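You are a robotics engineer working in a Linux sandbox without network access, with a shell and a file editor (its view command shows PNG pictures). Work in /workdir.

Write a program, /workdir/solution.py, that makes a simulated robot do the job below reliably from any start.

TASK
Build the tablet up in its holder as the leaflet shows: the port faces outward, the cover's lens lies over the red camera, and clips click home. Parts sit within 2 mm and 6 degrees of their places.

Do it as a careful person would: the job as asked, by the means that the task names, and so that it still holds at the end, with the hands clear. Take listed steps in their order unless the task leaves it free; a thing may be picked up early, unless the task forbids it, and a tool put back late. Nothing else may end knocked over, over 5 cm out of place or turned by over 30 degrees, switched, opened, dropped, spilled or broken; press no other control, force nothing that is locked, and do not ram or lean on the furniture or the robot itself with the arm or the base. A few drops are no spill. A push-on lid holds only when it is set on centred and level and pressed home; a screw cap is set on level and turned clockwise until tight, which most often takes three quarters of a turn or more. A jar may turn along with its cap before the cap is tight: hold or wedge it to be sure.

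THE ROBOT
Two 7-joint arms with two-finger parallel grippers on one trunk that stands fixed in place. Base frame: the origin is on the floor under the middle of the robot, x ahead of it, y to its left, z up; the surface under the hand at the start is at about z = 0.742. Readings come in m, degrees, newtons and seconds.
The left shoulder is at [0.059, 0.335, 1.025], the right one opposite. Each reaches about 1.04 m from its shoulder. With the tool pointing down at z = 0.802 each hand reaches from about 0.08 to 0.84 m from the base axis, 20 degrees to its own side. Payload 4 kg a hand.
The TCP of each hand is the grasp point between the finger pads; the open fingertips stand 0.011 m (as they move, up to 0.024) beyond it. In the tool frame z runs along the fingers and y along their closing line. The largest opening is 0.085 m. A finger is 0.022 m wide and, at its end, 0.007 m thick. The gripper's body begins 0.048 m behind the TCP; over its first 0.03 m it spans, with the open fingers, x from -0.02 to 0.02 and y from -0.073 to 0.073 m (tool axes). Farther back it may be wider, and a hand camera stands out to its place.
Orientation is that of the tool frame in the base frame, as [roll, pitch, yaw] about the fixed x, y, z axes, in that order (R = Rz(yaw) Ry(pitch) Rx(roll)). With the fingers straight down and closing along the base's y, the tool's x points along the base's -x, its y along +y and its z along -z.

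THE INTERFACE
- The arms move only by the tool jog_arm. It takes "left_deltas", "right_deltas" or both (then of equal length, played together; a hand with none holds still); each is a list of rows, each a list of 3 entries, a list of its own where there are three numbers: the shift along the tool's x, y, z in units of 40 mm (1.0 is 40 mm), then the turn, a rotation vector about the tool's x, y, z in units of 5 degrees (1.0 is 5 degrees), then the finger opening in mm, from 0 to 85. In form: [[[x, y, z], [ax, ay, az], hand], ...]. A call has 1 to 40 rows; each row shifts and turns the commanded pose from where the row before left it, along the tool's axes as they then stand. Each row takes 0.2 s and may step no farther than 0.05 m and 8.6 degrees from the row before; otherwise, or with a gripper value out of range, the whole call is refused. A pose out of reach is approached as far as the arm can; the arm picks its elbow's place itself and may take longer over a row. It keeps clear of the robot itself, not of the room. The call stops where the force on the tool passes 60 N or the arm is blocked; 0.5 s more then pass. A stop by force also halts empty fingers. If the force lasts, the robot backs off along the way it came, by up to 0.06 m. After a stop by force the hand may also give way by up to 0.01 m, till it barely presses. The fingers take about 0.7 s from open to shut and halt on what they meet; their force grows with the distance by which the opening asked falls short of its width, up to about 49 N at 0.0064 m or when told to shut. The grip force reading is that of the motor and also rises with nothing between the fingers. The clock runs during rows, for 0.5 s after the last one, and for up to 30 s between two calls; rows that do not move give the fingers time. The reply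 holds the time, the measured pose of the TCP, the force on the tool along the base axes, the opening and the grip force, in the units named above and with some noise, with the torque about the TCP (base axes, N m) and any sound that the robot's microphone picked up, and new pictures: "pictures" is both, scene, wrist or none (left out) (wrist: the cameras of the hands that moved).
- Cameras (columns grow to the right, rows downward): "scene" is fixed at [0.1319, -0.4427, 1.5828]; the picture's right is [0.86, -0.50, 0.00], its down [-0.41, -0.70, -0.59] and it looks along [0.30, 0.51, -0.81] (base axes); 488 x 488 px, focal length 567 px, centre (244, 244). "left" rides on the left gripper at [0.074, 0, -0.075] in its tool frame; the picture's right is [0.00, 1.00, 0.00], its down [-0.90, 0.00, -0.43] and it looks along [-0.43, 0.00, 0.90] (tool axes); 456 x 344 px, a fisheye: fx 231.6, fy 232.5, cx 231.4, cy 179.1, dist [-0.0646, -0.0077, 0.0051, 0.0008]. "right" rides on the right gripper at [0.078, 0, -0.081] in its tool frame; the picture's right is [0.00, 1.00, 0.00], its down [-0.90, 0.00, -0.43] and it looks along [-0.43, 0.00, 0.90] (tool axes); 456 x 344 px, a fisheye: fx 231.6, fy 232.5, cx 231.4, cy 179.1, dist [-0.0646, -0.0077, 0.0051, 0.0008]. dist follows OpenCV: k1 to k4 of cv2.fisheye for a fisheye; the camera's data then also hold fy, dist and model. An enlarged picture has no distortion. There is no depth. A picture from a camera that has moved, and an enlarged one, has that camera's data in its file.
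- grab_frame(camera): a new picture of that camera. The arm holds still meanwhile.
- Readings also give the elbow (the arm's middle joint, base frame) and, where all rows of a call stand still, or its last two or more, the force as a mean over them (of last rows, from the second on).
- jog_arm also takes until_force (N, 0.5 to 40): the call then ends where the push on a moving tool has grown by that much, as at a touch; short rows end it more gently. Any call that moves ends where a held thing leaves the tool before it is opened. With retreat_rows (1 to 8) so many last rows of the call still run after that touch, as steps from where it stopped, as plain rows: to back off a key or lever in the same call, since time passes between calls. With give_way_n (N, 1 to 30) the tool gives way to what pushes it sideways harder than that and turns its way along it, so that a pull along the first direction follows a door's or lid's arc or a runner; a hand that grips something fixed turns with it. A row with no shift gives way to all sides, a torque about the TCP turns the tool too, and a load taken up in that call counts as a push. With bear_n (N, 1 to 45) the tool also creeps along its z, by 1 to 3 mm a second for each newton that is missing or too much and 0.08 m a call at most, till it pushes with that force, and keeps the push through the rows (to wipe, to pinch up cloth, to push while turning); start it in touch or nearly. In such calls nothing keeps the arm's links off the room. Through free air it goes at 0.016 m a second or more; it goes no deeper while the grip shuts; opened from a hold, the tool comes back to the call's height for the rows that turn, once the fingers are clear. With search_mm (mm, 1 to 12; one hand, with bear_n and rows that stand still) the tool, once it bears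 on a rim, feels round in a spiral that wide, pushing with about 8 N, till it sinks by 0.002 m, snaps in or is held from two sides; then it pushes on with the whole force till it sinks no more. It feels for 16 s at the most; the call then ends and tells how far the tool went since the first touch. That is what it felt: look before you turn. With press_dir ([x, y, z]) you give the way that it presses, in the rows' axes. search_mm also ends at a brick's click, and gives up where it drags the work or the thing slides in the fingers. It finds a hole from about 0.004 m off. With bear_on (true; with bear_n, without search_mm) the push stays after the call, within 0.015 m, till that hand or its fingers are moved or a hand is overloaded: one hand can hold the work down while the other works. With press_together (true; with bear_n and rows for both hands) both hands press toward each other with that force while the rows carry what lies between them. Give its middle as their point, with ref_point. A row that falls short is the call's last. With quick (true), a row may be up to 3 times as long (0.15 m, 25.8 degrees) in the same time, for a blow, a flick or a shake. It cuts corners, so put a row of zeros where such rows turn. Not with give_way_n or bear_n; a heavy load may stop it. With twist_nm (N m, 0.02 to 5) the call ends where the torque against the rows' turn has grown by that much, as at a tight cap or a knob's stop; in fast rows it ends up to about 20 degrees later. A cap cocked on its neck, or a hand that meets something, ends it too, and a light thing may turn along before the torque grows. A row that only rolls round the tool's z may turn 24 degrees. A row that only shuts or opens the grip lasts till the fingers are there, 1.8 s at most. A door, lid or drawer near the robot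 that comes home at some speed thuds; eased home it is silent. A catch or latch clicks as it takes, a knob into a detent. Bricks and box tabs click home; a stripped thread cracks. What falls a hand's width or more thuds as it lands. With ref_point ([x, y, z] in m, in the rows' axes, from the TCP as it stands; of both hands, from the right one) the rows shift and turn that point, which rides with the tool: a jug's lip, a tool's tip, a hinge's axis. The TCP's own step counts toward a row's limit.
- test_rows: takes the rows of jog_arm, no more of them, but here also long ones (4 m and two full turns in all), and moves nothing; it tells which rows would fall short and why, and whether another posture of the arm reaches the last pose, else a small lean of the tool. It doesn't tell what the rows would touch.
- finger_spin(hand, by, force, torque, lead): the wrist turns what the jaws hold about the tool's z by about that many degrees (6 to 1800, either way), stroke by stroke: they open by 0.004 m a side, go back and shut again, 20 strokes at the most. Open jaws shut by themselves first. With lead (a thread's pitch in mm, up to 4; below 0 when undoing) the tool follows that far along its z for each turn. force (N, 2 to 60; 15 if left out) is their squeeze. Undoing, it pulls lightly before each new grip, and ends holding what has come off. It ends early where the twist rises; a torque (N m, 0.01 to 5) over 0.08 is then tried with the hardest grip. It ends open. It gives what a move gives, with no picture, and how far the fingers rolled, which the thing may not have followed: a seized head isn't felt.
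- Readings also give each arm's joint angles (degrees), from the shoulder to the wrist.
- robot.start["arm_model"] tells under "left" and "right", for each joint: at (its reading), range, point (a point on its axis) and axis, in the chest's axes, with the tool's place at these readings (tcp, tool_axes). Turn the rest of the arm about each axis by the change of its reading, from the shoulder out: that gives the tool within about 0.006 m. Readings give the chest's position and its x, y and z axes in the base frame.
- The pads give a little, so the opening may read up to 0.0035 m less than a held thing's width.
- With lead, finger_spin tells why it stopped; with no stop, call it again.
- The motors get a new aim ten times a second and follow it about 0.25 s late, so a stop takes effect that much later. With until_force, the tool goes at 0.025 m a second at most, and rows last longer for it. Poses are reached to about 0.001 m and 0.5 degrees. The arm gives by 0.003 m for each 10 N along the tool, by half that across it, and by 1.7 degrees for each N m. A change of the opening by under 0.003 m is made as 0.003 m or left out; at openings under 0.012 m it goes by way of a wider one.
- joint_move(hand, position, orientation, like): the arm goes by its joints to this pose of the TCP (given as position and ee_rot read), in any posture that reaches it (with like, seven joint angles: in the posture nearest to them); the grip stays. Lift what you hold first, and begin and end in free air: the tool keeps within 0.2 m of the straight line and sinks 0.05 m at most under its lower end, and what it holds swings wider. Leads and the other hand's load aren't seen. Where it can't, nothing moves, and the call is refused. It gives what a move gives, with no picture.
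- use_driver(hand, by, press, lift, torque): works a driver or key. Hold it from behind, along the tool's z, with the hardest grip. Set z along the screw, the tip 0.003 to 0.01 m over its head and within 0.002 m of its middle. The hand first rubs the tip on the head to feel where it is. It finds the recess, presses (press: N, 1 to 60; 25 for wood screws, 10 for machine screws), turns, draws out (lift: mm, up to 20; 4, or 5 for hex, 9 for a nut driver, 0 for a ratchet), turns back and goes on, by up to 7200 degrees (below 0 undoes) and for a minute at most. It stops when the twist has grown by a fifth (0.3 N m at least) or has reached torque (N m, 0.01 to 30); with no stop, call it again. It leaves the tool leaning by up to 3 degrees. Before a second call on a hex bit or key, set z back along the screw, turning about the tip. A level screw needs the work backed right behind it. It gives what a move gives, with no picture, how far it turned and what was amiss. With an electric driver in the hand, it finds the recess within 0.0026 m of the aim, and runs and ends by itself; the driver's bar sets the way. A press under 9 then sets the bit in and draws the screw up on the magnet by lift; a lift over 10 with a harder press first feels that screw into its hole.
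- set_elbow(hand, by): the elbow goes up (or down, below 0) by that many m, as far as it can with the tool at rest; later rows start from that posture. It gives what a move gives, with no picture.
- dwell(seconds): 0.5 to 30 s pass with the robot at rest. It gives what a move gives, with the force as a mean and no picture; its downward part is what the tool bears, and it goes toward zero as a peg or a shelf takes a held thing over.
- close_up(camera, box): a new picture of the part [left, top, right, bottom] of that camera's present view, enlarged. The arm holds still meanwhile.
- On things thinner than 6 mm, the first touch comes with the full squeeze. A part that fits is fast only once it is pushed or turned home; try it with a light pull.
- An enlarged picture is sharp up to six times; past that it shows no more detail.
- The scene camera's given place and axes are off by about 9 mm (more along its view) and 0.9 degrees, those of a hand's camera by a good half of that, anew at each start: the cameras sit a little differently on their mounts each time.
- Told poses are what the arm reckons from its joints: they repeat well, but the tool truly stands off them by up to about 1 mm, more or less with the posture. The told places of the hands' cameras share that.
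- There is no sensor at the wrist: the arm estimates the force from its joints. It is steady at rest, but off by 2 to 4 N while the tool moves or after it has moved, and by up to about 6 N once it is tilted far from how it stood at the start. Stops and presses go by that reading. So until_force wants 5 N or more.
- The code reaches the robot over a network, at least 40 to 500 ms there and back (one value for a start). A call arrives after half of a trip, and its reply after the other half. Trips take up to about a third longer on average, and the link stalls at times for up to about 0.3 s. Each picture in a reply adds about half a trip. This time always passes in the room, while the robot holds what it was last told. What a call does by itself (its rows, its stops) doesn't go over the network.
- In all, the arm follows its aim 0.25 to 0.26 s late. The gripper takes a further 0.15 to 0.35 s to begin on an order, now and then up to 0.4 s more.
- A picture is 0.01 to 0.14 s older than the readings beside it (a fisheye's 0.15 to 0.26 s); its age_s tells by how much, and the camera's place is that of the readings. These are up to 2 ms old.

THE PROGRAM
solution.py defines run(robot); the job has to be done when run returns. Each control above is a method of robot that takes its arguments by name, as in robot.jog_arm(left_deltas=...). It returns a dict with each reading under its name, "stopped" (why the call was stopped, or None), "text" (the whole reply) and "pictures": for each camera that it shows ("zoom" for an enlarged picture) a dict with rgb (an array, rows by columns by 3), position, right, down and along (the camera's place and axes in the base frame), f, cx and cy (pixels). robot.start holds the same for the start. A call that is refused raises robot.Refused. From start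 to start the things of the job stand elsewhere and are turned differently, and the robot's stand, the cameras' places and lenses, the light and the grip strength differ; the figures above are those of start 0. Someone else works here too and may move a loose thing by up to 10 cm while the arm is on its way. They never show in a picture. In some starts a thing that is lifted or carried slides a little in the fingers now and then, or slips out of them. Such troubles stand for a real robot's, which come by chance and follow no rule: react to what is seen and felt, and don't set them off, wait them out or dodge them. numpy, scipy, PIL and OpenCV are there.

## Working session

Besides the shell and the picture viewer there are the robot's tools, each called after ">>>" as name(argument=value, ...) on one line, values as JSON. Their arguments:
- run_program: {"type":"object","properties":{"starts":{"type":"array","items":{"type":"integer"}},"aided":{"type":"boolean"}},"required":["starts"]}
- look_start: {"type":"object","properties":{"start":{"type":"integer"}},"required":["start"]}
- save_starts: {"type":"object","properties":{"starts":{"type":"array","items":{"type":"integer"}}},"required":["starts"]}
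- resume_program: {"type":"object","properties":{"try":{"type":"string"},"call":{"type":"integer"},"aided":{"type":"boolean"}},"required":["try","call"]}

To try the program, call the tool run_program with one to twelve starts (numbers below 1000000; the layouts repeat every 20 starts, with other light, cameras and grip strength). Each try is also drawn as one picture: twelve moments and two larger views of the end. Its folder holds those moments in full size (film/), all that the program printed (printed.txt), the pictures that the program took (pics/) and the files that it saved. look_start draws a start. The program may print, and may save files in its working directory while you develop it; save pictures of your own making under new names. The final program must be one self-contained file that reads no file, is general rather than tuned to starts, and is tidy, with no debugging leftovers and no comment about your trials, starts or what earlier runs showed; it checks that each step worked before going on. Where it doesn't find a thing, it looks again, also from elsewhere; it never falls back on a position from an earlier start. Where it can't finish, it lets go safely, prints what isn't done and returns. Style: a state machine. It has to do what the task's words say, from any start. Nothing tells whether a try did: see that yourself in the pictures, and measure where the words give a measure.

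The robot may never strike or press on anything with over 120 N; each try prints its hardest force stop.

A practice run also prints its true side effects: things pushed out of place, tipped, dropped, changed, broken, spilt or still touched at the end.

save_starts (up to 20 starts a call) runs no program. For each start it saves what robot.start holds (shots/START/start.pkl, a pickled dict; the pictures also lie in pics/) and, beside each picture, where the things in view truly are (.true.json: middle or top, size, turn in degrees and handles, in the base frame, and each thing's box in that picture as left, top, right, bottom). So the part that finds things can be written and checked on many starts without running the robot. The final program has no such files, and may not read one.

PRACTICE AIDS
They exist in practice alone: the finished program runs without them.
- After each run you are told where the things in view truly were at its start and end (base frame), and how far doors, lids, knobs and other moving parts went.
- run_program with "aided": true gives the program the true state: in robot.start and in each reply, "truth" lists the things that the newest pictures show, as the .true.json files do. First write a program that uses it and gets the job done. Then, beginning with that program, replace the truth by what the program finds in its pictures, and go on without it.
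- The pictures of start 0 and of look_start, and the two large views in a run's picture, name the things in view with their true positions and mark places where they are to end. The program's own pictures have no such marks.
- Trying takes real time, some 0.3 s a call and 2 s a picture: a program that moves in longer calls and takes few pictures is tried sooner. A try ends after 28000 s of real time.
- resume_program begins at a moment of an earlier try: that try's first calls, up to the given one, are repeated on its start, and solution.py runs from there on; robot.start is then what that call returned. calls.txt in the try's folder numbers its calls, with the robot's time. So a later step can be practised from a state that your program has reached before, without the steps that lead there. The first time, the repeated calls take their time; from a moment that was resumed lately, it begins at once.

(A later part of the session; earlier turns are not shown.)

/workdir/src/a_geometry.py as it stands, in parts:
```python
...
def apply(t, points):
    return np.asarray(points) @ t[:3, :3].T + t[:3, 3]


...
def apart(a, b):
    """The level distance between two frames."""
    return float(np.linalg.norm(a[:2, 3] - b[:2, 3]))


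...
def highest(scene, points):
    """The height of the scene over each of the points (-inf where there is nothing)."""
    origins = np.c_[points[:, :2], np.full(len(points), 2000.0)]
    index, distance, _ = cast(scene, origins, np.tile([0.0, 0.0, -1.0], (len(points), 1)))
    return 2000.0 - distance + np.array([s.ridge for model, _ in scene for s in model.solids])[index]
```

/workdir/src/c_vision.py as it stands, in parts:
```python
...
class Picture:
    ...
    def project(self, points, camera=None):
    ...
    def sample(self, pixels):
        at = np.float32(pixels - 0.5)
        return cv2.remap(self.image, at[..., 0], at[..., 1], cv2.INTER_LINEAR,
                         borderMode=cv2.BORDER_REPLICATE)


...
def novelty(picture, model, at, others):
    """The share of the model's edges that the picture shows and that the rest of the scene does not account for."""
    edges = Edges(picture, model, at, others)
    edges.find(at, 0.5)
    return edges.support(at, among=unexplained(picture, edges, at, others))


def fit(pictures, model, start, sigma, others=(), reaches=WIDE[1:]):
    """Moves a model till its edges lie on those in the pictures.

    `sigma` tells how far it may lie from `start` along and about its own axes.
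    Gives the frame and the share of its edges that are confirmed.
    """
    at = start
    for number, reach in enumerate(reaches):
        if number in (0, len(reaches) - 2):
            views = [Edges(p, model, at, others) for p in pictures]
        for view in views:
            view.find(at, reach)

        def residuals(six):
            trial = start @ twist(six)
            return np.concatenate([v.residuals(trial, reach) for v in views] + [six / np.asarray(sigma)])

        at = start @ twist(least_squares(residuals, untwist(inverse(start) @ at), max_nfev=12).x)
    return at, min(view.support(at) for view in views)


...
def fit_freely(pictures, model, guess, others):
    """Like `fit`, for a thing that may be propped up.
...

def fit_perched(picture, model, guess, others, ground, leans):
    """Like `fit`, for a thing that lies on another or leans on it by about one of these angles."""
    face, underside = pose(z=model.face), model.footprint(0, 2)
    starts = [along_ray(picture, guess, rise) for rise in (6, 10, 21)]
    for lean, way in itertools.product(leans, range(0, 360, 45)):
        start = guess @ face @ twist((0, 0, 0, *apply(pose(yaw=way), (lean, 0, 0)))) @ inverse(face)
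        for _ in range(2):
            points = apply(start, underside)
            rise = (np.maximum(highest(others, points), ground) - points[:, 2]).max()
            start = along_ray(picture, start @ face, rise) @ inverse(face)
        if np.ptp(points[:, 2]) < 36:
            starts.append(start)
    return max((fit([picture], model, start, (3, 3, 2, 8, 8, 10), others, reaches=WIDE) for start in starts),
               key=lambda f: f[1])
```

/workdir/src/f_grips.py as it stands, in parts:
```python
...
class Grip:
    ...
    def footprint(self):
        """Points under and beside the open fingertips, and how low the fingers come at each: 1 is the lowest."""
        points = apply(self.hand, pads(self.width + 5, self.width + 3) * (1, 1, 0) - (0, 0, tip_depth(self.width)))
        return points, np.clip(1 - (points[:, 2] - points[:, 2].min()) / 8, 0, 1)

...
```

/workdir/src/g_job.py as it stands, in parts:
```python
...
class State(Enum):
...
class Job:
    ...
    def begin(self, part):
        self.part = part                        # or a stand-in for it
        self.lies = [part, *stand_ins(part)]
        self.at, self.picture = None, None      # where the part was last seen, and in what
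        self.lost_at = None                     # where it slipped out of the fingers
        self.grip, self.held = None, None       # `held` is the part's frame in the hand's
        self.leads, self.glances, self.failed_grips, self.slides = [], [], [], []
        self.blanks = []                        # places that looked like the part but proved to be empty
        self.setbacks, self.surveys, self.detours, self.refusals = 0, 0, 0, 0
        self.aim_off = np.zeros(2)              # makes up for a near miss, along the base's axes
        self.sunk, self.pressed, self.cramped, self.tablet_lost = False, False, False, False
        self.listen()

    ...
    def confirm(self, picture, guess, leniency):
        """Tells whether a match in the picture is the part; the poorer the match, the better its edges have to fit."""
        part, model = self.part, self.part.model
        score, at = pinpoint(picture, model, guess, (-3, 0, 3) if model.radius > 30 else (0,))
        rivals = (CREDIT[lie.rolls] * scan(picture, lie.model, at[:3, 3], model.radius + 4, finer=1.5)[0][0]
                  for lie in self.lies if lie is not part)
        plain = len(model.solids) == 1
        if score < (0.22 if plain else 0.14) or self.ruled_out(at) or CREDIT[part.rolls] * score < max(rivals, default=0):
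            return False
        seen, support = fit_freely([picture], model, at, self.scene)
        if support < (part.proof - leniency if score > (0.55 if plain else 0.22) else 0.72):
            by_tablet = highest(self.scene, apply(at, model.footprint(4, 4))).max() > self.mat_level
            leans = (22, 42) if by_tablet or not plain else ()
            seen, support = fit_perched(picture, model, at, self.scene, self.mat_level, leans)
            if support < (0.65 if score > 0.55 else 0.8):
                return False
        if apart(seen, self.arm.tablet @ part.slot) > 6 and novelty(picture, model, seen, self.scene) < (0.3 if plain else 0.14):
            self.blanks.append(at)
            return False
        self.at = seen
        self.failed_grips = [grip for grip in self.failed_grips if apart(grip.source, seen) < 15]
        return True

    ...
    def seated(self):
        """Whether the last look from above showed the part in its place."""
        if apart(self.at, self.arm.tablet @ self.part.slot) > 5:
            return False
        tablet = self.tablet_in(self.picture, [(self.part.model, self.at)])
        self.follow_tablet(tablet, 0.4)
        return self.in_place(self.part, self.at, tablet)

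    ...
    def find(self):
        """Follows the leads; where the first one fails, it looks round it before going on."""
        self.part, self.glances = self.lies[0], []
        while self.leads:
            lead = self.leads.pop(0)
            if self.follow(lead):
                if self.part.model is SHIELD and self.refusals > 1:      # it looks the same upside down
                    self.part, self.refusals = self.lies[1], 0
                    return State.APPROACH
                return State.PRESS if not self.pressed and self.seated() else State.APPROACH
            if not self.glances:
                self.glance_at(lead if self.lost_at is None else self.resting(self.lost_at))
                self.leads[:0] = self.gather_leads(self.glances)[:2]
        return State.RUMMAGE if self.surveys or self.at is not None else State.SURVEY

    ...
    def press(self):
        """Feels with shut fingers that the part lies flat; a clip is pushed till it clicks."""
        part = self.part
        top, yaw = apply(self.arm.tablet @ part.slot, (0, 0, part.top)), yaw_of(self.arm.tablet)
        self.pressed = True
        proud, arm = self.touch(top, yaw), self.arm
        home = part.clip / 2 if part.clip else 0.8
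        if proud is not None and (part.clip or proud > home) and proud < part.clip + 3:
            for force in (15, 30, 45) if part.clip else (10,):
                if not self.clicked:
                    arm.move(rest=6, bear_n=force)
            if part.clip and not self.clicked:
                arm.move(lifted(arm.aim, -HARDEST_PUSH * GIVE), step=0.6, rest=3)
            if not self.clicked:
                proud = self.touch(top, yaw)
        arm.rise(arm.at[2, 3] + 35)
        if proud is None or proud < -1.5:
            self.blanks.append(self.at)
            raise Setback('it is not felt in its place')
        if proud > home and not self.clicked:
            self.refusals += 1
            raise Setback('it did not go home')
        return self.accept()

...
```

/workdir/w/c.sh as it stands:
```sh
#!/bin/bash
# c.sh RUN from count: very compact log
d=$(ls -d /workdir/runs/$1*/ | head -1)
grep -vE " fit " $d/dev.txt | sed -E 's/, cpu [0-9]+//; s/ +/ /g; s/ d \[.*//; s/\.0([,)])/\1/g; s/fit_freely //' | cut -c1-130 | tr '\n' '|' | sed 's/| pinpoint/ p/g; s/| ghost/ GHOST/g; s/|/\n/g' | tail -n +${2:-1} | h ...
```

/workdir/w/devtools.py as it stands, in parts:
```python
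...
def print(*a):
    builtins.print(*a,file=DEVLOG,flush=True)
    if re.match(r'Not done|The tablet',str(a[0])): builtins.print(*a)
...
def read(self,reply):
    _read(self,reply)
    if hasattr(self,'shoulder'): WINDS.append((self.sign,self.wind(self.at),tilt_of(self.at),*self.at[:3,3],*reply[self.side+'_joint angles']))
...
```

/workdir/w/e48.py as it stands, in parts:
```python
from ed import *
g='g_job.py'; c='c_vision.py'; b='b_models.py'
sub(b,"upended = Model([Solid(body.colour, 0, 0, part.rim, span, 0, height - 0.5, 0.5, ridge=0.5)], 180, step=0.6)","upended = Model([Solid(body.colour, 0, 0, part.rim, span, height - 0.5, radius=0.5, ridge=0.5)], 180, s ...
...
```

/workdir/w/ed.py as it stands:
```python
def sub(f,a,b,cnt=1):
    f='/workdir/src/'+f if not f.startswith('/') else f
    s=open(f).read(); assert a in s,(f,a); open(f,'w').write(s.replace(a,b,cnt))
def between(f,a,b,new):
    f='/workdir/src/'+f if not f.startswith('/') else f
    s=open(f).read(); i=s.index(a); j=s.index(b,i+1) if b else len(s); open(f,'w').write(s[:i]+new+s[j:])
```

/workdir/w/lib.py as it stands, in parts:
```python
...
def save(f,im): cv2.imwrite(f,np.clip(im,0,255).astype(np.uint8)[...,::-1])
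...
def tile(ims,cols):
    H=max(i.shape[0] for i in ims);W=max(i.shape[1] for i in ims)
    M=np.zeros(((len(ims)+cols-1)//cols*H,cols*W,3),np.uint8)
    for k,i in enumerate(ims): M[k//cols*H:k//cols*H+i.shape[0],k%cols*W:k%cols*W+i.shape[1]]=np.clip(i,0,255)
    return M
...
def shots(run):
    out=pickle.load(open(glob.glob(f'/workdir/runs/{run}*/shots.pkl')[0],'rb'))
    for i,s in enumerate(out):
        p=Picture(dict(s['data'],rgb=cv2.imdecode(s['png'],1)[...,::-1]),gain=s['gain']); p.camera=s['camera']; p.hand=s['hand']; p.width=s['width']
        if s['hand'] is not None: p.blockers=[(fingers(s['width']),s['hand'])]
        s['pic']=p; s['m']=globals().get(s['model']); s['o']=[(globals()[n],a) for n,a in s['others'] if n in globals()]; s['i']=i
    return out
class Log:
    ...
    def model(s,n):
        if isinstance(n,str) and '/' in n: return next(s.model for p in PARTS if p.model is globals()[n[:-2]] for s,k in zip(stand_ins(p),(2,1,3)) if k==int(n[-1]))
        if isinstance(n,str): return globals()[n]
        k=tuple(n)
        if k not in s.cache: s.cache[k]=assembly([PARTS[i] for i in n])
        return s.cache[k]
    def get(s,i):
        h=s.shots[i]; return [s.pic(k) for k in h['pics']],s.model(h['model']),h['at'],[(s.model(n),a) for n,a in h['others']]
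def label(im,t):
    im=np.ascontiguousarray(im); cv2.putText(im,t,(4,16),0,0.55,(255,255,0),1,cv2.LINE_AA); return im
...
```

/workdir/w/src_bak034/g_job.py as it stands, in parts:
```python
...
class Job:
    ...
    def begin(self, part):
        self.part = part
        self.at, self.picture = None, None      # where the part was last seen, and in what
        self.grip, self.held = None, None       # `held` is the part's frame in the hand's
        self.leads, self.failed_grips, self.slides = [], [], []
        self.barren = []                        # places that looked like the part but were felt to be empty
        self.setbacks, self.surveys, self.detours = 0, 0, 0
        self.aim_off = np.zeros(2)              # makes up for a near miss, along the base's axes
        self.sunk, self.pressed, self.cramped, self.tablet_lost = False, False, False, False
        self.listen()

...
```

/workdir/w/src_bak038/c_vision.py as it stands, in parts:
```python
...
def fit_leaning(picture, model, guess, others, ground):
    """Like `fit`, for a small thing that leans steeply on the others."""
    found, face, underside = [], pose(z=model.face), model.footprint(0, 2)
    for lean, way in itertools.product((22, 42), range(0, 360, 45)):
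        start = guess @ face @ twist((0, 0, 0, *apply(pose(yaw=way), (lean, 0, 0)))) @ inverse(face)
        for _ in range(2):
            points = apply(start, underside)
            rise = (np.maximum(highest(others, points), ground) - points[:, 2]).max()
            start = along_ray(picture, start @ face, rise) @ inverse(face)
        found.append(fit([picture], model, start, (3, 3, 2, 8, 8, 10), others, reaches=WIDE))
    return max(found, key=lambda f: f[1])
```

```bash
cd /workdir && w/c.sh 042 4 75
```

```text
FIND shield can [call 17, 930 s] p 0.28
 #0 SHIELD q=0.64 [ 525.99 -148.75 753.94] yaw -179.9 tilt 0.2 p 0.20
 leads [(565, -57, 758, 91), (420, -40, 742, 82), (494, -142, 761, 0), (535, -72, 754, 91), (472, -41, 754, 82)] p 0.24
 #20 SHIELD q=0.73 [565.72 -54.45 758. ] yaw 90.2 tilt 0.1
APPROACH shield can [call 24, 948 s]
 #21 SHIELD q=0.73 [565.88 -53.46 759.67] yaw 90.6 tilt 0.2
PICK shield can [call 26, 953 s]
 grip right hand [565.88 -53.46 783.75] yaw -89 rel [ 0. 0. 24.08 0. 0. 0. ] w 17.0 room 2.1 bite 3.0 True cost -0.77 expo 0
 feel 781.0 tips 757.1 rel [-0.38 0.46 5.51] [-2.4, -0.4, 3.2]
 fingers 12.0 -> 12.6, 0 N [-1.2, 0.7, -0.3]
 fingers 20.5 -> 20.4, 0 N [-1, 0.6, -0.8]
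shield can, pick: the fingers did not close on it
RECOVER shield can [call 34, 968 s]
FIND shield can [call 35, 968 s] p 0.22 p 0.17
 leads [(489, -140, 761, 0), (419, -40, 742, 82), (575, -148, 754, 91), (473, -70, 754, 91), (472, -52, 754, 91)] p 0.35
 #22 SHIELD q=0.40 [ 478.69 -119.43 761.17] yaw -0.1 tilt 0.2 p 0.14 p 0.34
 #42 SHIELD q=0.58 [415.13 -34.31 742.48] yaw 75.4 tilt 0.1 p 0.32
 #46 SHIELD q=0.59 [398.31 -36.6 742.48] yaw 165.4 tilt 0.2
APPROACH shield can [call 43, 998 s]
 #50 SHIELD q=0.63 [399.09 -36.89 761.23] yaw 165.4 tilt 2.9
PICK shield can [call 45, 1009 s]
 grip right hand [399.09 -36.89 785.3 ] yaw -15 rel [ 0. 0. 24.08 0. 0. 0. ] w 17.0 room 19.1 bite 3.0 True cost -0.96 expo 0
 feel None tips 761.2 rel [ 0.31 -0.21 -0.3 ] [-0.4, 0.8, -0.5]
 fingers 12.0 -> 11.8, 0 N [-0.4, 0.6, -0.4]
 fingers 20.5 -> 20, 0 N [-0.4, 0.7, -0.4]
shield can, pick: the fingers did not close on it
RECOVER shield can [call 52, 1021 s]
FIND shield can [call 53, 1022 s] p 0.36
 #51 SHIELD q=0.51 [415.19 -34.39 742.47] yaw 75.3 tilt 0.1 p 0.36
 #55 SHIELD q=0.51 [398.41 -36.69 742.49] yaw 165.3 tilt 0.2
 leads [(402, -40, 742, 165), (489, -141, 761, 0), (419, -40, 742, 82), (479, -62, 754, 0), (535, -106, 754, 91)] p 0.37
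 #59 SHIELD q=0.55 [415.11 -34.22 742.47] yaw 75.4 tilt 0.3 p 0.31
 #63 SHIELD q=0.58 [398.3 -36.54 742.49] yaw 165.5 tilt 0.2 p 0.35
 #67 SHIELD q=0.45 [ 478.68 -119.61 761.17] yaw -0.1 tilt 0.2 p 0.14 p 0.35
 #87 SHIELD q=0.51 [414.97 -34.68 742.47] yaw 75.4 tilt 0.1 p 0.33
 #91 SHIELD q=0.58 [398.13 -36.97 742.47] yaw 165.4 tilt 0.1
RUMMAGE shield can [call 63, 1063 s]
 leads [(402, -40, 742, 164), (489, -141, 761, 0), (419, -40, 742, 82), (536, -72, 754, 90), (472, -52, 754, 90)] p 0.35 p 0.39 p 0.33 p 0.32 p 0.18 p 0.26
 leads [(571, -166, 755, 90), (469, -136, 754, 0), (456, -155, 755, 0), (582, -155, 755, 0), (468, -164, 755, 82)] p 0.44 p 0.69
 #95 SHIELD/1 q=0.75 [ 575.57 -166.71 755.28] yaw 90.0 tilt 0.0 GHOST 0.01 p 0.77
 #96 SHIELD/1 q=0.67 [ 464.23 -163.03 754.28] yaw 89.9 tilt 0.1 GHOST 0.00 p 0.37 p 0.48 p 0.29
 leads [(506, -192, 742, 29), (569, -284, 742, 87), (591, -282, 742, 87), (427, -52, 742, 159), (416, -31, 742, 72)] p 0.68
 #97 SHIELD/3 q=0.97 [ 506.33 -194.6 742.43] yaw 28.8 tilt 0.1
APPROACH shield can [call 77, 1114 s]
 #98 SHIELD/3 q=0.97 [ 506.15 -194.82 741.7 ] yaw 28.9 tilt 0.3
PICK shield can [call 79, 1118 s]
 grip right hand [ 506.15 -194.82 767.4 ] yaw -151 rel [ 0. 0. 25.7 0. 0. 0. ] w 17.0 room 0.4 bite 26.9 False cost 0.07 expo 0
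 feel 768.3 tips 744.4 rel [0.05 0.32 7.51] [-0.7, 0.3, 2.0]
 fingers 12.0 -> 16.6, 24 N [-0.3, 0.6, -0.4]
SET_ASIDE shield can [call 85, 1131 s]
 feel 768.2 tips 744.1 rel [-0.04 -0.18 7.13] [-0.6, 0.5, 2.1]
 fingers 20.5 -> 20.7, 0 N [-0.1, 0.6, -0.4]
ROLL shield can [call 90, 1141 s]
 fingers 12.0 -> 16.6, 22 N [-1.4, -1, -1.6]
 fingers 22.5 -> 22.9, 0 N [0, 1.2, 0.3]
FIND shield can [call 96, 1154 s] p 0.85
 #99 SHIELD q=0.64 [370.6 -91.76 742.45] yaw 90.3 tilt 0.2
APPROACH shield can [call 98, 1158 s]
 #100 SHIELD q=0.58 [370.45 -91.73 741.37] yaw 90.2 tilt 0.3
PICK shield can [call 100, 1163 s]
 grip right hand [370.45 -91.73 765.85] yaw -90 rel [ 0. 0. 24.48 0. 0. 0. ] w 17.0 room 0.4 bite 2.6 True cost -0.94 expo 0
 feel 766.1 tips 742.2 rel [0.25 0.53 6.86] [-0.5, -0.5, 1.6]
 fingers 12.0 -> 16.6, 23 N [0.1, -0.8, -0.9]
CARRY shield can [call 107, 1174 s]
SEAT shield can [call 108, 1177 s]
 feel 782.9 tips 758.8 rel [0.09 0.16 8.44] [-0.3, 0.1, 1.6]
 fingers 20.5 -> 20, 0 N [0.2, 0.8, -1.0]
CHECK shield can [call 114, 1184 s] p 0.84
 #104 SHIELD q=0.96 [564. -59.67 756.18] yaw 90.2 tilt 0.2
 offset shield can [ 0.42 -0.15 -0.09 -0.34 0.09 -179.82]
PRESS shield can [call 116, 1186 s]
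 feel 783.5 tips 759.6 rel [0.65 1. 4.75] [0.2, -0.3, 0.4]
 bear 15 z 783.2 [-4.6, -3.3, 15.3]
 bear 30 z 783.0 [-8, -4.5, 29.5]
 bear 45 z 782.9 [-13.2, -7.6, 44.5]
```

```bash
cd /workdir && w/c.sh 042 74 20; grep -h -A3 "^PRESS shield" runs/039_start{3,10,15}/dev.txt | cut -c1-90; grep -c "heard" runs/042_start6/dev.txt; tail -8 runs/042_start6/calls.txt
```

```text
PRESS shield can [call 116, 1186 s]
 feel 783.5 tips 759.6 rel [0.65 1. 4.75] [0.2, -0.3, 0.4]
 bear 15 z 783.2 [-4.6, -3.3, 15.3]
 bear 30 z 783.0 [-8, -4.5, 29.5]
 bear 45 z 782.9 [-13.2, -7.6, 44.5]
 [123] STOP stopped in row 13 (right hand): the force on the tool passed its limit at 62 N (the readings are from after the stop);
 feel 783.4 tips 759.5 rel [0.95 0.4 4.65] [-0.6, 0.2, 2.1]
FINISH shield can [call 127, 1209 s]
Not done: left battery, right battery, left bridge, right bridge, cover, pen
PRESS shield can [call 390, 984 s, cpu 265]
     feel 786.0 tips 762.1 rel [ 0.99 -0.33  7.81] [0.8, -0.6, 3.9]
     bear 15 z 785.7 [-1.2, 1.5, 14.9]
   [395] heard: snap snap
--
PRESS shield can [call 375, 930 s, cpu 229]
     feel 787.3 tips 763.4 rel [0.05 0.67 7.63] [0.2, 0.7, 3.8]
     bear 15 z 787.1 [-4.4, -1.4, 15.1]
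     bear 30 z 786.8 [-8.7, -2.7, 29.8]
--
PRESS shield can [call 376, 862 s, cpu 234]
     feel 786.0 tips 762.1 rel [0.35 0.12 7.63] [-2.0, -0.5, 4.1]
     bear 15 z 785.7 [-5.1, -2.0, 14.8]
     bear 30 z 785.1 [-11.3, -5.0, 30.0]
0
509 1200.2 s jog_arm
510 1203.2 s jog_arm
511 1204.5 s jog_arm
512 1207.4 s jog_arm
513 1208.1 s jog_arm
514 1209.1 s jog_arm
515 1210.3 s jog_arm
516 1214.2 s jog_arm
```

```bash
cd /workdir/w && python3 - <<'EOF'
from lib import *
L=Log('042_start6'); ims=[]
for i in (99,100,104): ims.append(label(cv2.resize(L.get(i)[0][-1].data['rgb'],(380,380),interpolation=cv2.INTER_AREA),'042 #%d'%i))
ims.append(label(cv2.resize(L.get(101)[0][-1].data['rgb'],(380,380),interpolation=cv2.INTER_AREA),'042 #101'))
L=Log('039_start10')
for tag in ('FIND shield can','APPROACH shield can','CHECK shield can','SEAT shield can'):
    i=next(n for n,s in enumerate(L.shots) if s['tag']==tag and s['model']=='SHIELD'); ims.append(label(cv2.resize(L.get(i)[0][-1].data['rgb'],(380,380),interpolation=cv2.INTER_AREA),'normal '+tag))
save('a.png',tile(ims,4))
EOF
```

```text
(no output)
```

View /workdir/w/a.png

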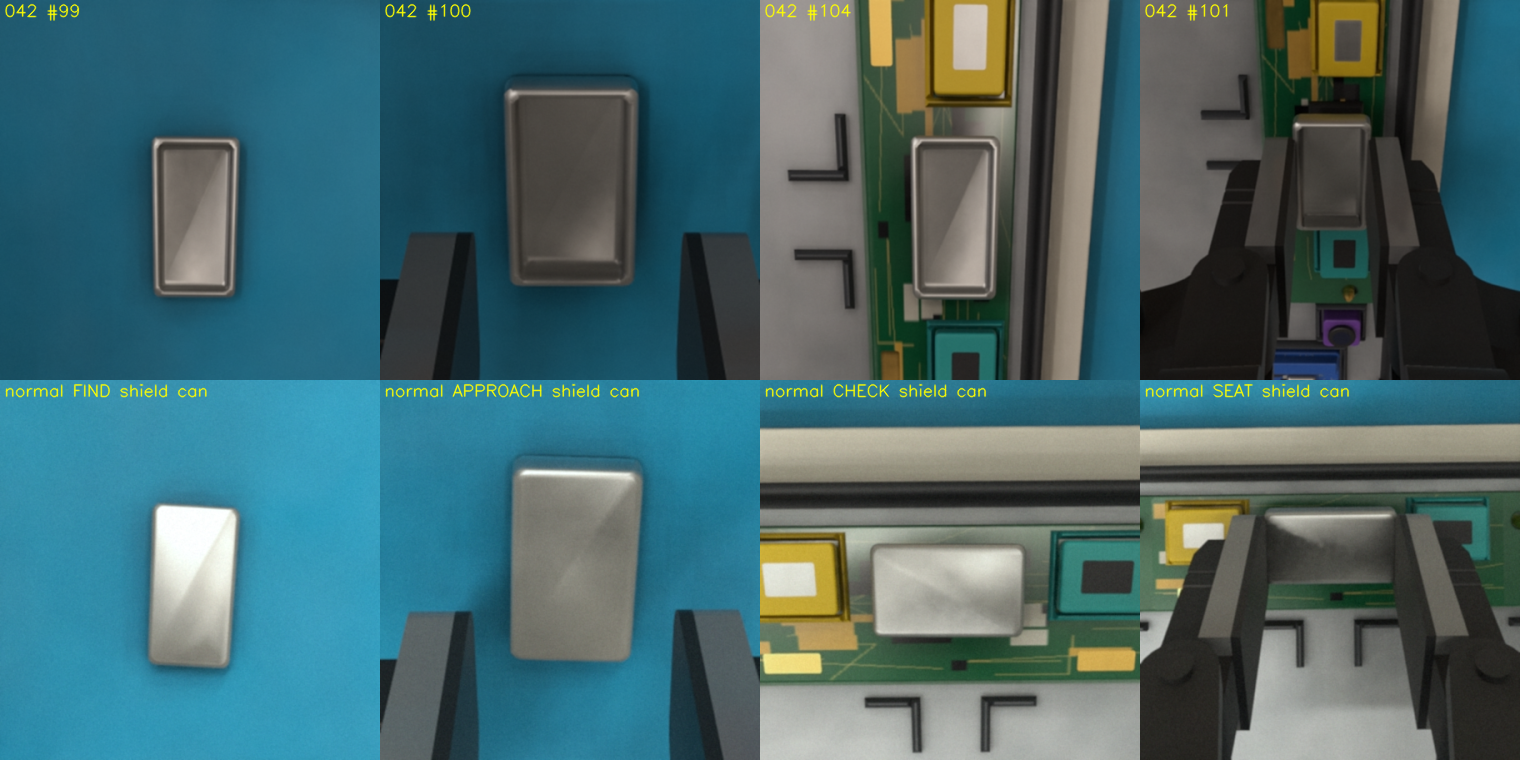

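```bash
cd /workdir/w && cat > e49.py <<'EOF'
from ed import *
g='g_job.py'; c='c_vision.py'
sub(c,'def fit_perched(picture, model, guess, others, ground, leans):\n    """Like `fit`, for a thing that lies on another or leans on it by about one of these angles."""','def fit_perched(picture, model, guess, others, ground):\n    """Like `fit`, for a thing that lies on another or leans steeply on it."""')
sub(c,'itertools.product(leans, range(0, 360, 45)):\n        start = guess @ face','itertools.product((22, 42), range(0, 360, 45)):\n        start = guess @ face')
sub(c,'def fit(pictures,','''def is_hollow(picture, model, at):
    """Whether a dark groove runs round just inside the outline, as in a can that lies with its open side up."""
    top = model.points[:, 2] > 0
    insets = model.normals[top, None] * np.arange(0.2, 3.7, 0.2)[:, None]
    light = picture.sample(picture.project(apply(at, model.points[top, None] - insets))).sum(-1)
    banks = np.minimum(np.maximum.accumulate(light, 1), np.maximum.accumulate(light[:, ::-1], 1)[:, ::-1])
    return np.mean((light / banks)[:, 4:].min(1) < 0.85) > 0.5


def fit(pictures,''')
between(g,'''        seen, support = fit_freely([picture], model, at, self.scene)
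        if support < (part''','''        self.at = seen''','''        sure = score > (0.55 if plain else 0.22)
        seen, support = fit_freely([picture], model, at, self.scene)
        if support < (part.proof - leniency if sure else 0.72):
            if plain and not sure and highest(self.scene, apply(at, model.footprint(4, 4))).max() < self.mat_level:
                return False
            seen, support = fit_perched(picture, model, at, self.scene, self.mat_level)
            if support < (0.65 if score > 0.55 else 0.8):
                return False
        at_home = sure and apart(seen, self.arm.tablet @ part.slot) < 6
        if not at_home and novelty(picture, model, seen, self.scene) < (0.3 if plain else 0.14):
            self.blanks.append(at)
            return False
        if model is SHIELD and is_hollow(picture, model, seen):
            self.part = self.lies[1]
''')
sub(g,'''                if self.part.model is SHIELD and self.refusals > 1:      # it looks the same upside down
                    self.part, self.refusals = self.lies[1], 0
                    return State.APPROACH
''','')
sub(g,"self.setbacks, self.surveys, self.detours, self.refusals = 0, 0, 0, 0","self.setbacks, self.surveys, self.detours = 0, 0, 0")
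sub(g,"            self.refusals += 1\n","")
sub(g,"        if apart(self.at, self.arm.tablet @ self.part.slot) > 5:\n            return False","        if self.part.rolls or apart(self.at, self.arm.tablet @ self.part.slot) > 5:\n            return False")
sub(g,"        if proud > home and not self.clicked:","        if not self.clicked and (proud > home or part.clip and proud < -0.9):")
EOF
python3 e49.py && cat > t61.py <<'EOF'
from lib import *
def val(picture, model, at):
    top = model.points[:, 2] > 0
    insets = model.normals[top, None] * np.arange(0.2, 3.7, 0.2)[:, None]
    light = picture.sample(picture.project(apply(at, model.points[top, None] - insets))).sum(-1)
    banks = np.minimum(np.maximum.accumulate(light, 1), np.maximum.accumulate(light[:, ::-1], 1)[:, ::-1])
    return np.mean((light / banks)[:, 4:].min(1) < 0.85)
for run in sorted(glob.glob('/workdir/runs/0[234]*')):
    if not os.path.exists(run+'/log.pkl'): continue
    try: L=Log(run.split('/')[-1])
    except Exception: continue
    txt=open(run+'/dev.txt').read() if os.path.exists(run+'/dev.txt') else ''
    out=[]
    import re
    for m in re.finditer(r'pinpoint (0.[6-9]\d)\n\s+#(\d+) fit_freely SHIELD q',txt):
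        P,mm,at,o=L.get(int(m[2])); out.append('%s:%.2f'%(L.shots[int(m[2])]['tag'][0],val(P[0],mm,at)))
    if out: print(run.split('/')[-1],*out,end=' | ')
EOF
python3 t61.py
```

```text
022_start2 F:0.00 F:0.00 C:0.00 | 022_start5 F:0.00 C:0.00 | 022_start6 F:0.00 C:0.00 | 024_start10 F:0.00 C:0.00 | 024_start11 F:0.00 C:0.00 | 024_start12 F:0.00 C:0.00 | 024_start7 F:0.00 C:0.00 | 024_start8 F:0.00 F:0.00 C:0.00 | 024_start9 F:0.00 C:0.00 | 028_start13 F:0.00 F:0.56 F:0.74 F:0.81 F:0.76 F:0.77 F:0.77 F:0.80 F:0.69 F:0.72 F:0.79 F:0.78 F:0.77 F:0.80 | 028_start14 C:0.00 | 028_start15 F:0.00 F:0.00 F:0.00 C:0.00 | 028_start16 F:0.00 F:0.78 F:0.78 F:0.80 F:0.78 F:0.79 F:0.78 F:0.78 F:0.80 F:0.78 F:0.78 F:0.78 F:0.78 | 031_start101 F:0.31 C:0.00 | 031_start104 F:0.00 C:0.00 | 031_start112 F:0.00 C:0.00 | 031_start117 F:0.00 C:0.00 | 031_start118 F:0.00 C:0.00 | 031_start119 F:0.00 C:0.00 | 032_start101 F:0.31 C:0.00 | 034_start113 C:0.00 | 034_start115 C:0.00 | 036_start4 F:0.00 F:0.93 | 036_start9 F:0.00 F:0.91 | 038_start10 F:0.00 F:0.00 C:0.00 | 038_start3 F:0.00 | 039_start10 F:0.00 F:0.00 C:0.01 | 039_start15 F:0.00 F:0.00 F:0.00 C:0.00 | 039_start3 F:0.00 F:0.01 C:0.00 | 039_start6 F:0.00 | 042_start6 F:0.86 C:0.94 | 
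```

```bash
cd /workdir; wc -l src/*.py; cat w/mk.sh; ls runs | tail -20
```

```text
  194 src/a_geometry.py
  174 src/b_models.py
  299 src/c_vision.py
  233 src/d_arm.py
   64 src/e_setup.py
  143 src/f_grips.py
  707 src/g_job.py
 1814 total
#!/bin/bash
cd /workdir; cat src/[a-z]_*.py $@ > solution.py; python3 -m pyflakes solution.py 2>/dev/null; python3 -c "import ast;ast.parse(open('/workdir/solution.py').read())"
035_start201
035_start213
035_start214
035_start215
035_start216
036_start4
036_start9
037_start11
037_start2
037_start7
038_start10
038_start3
038_start6
039_start10
039_start15
039_start3
039_start6
040_start6
041_start6
042_start6
```

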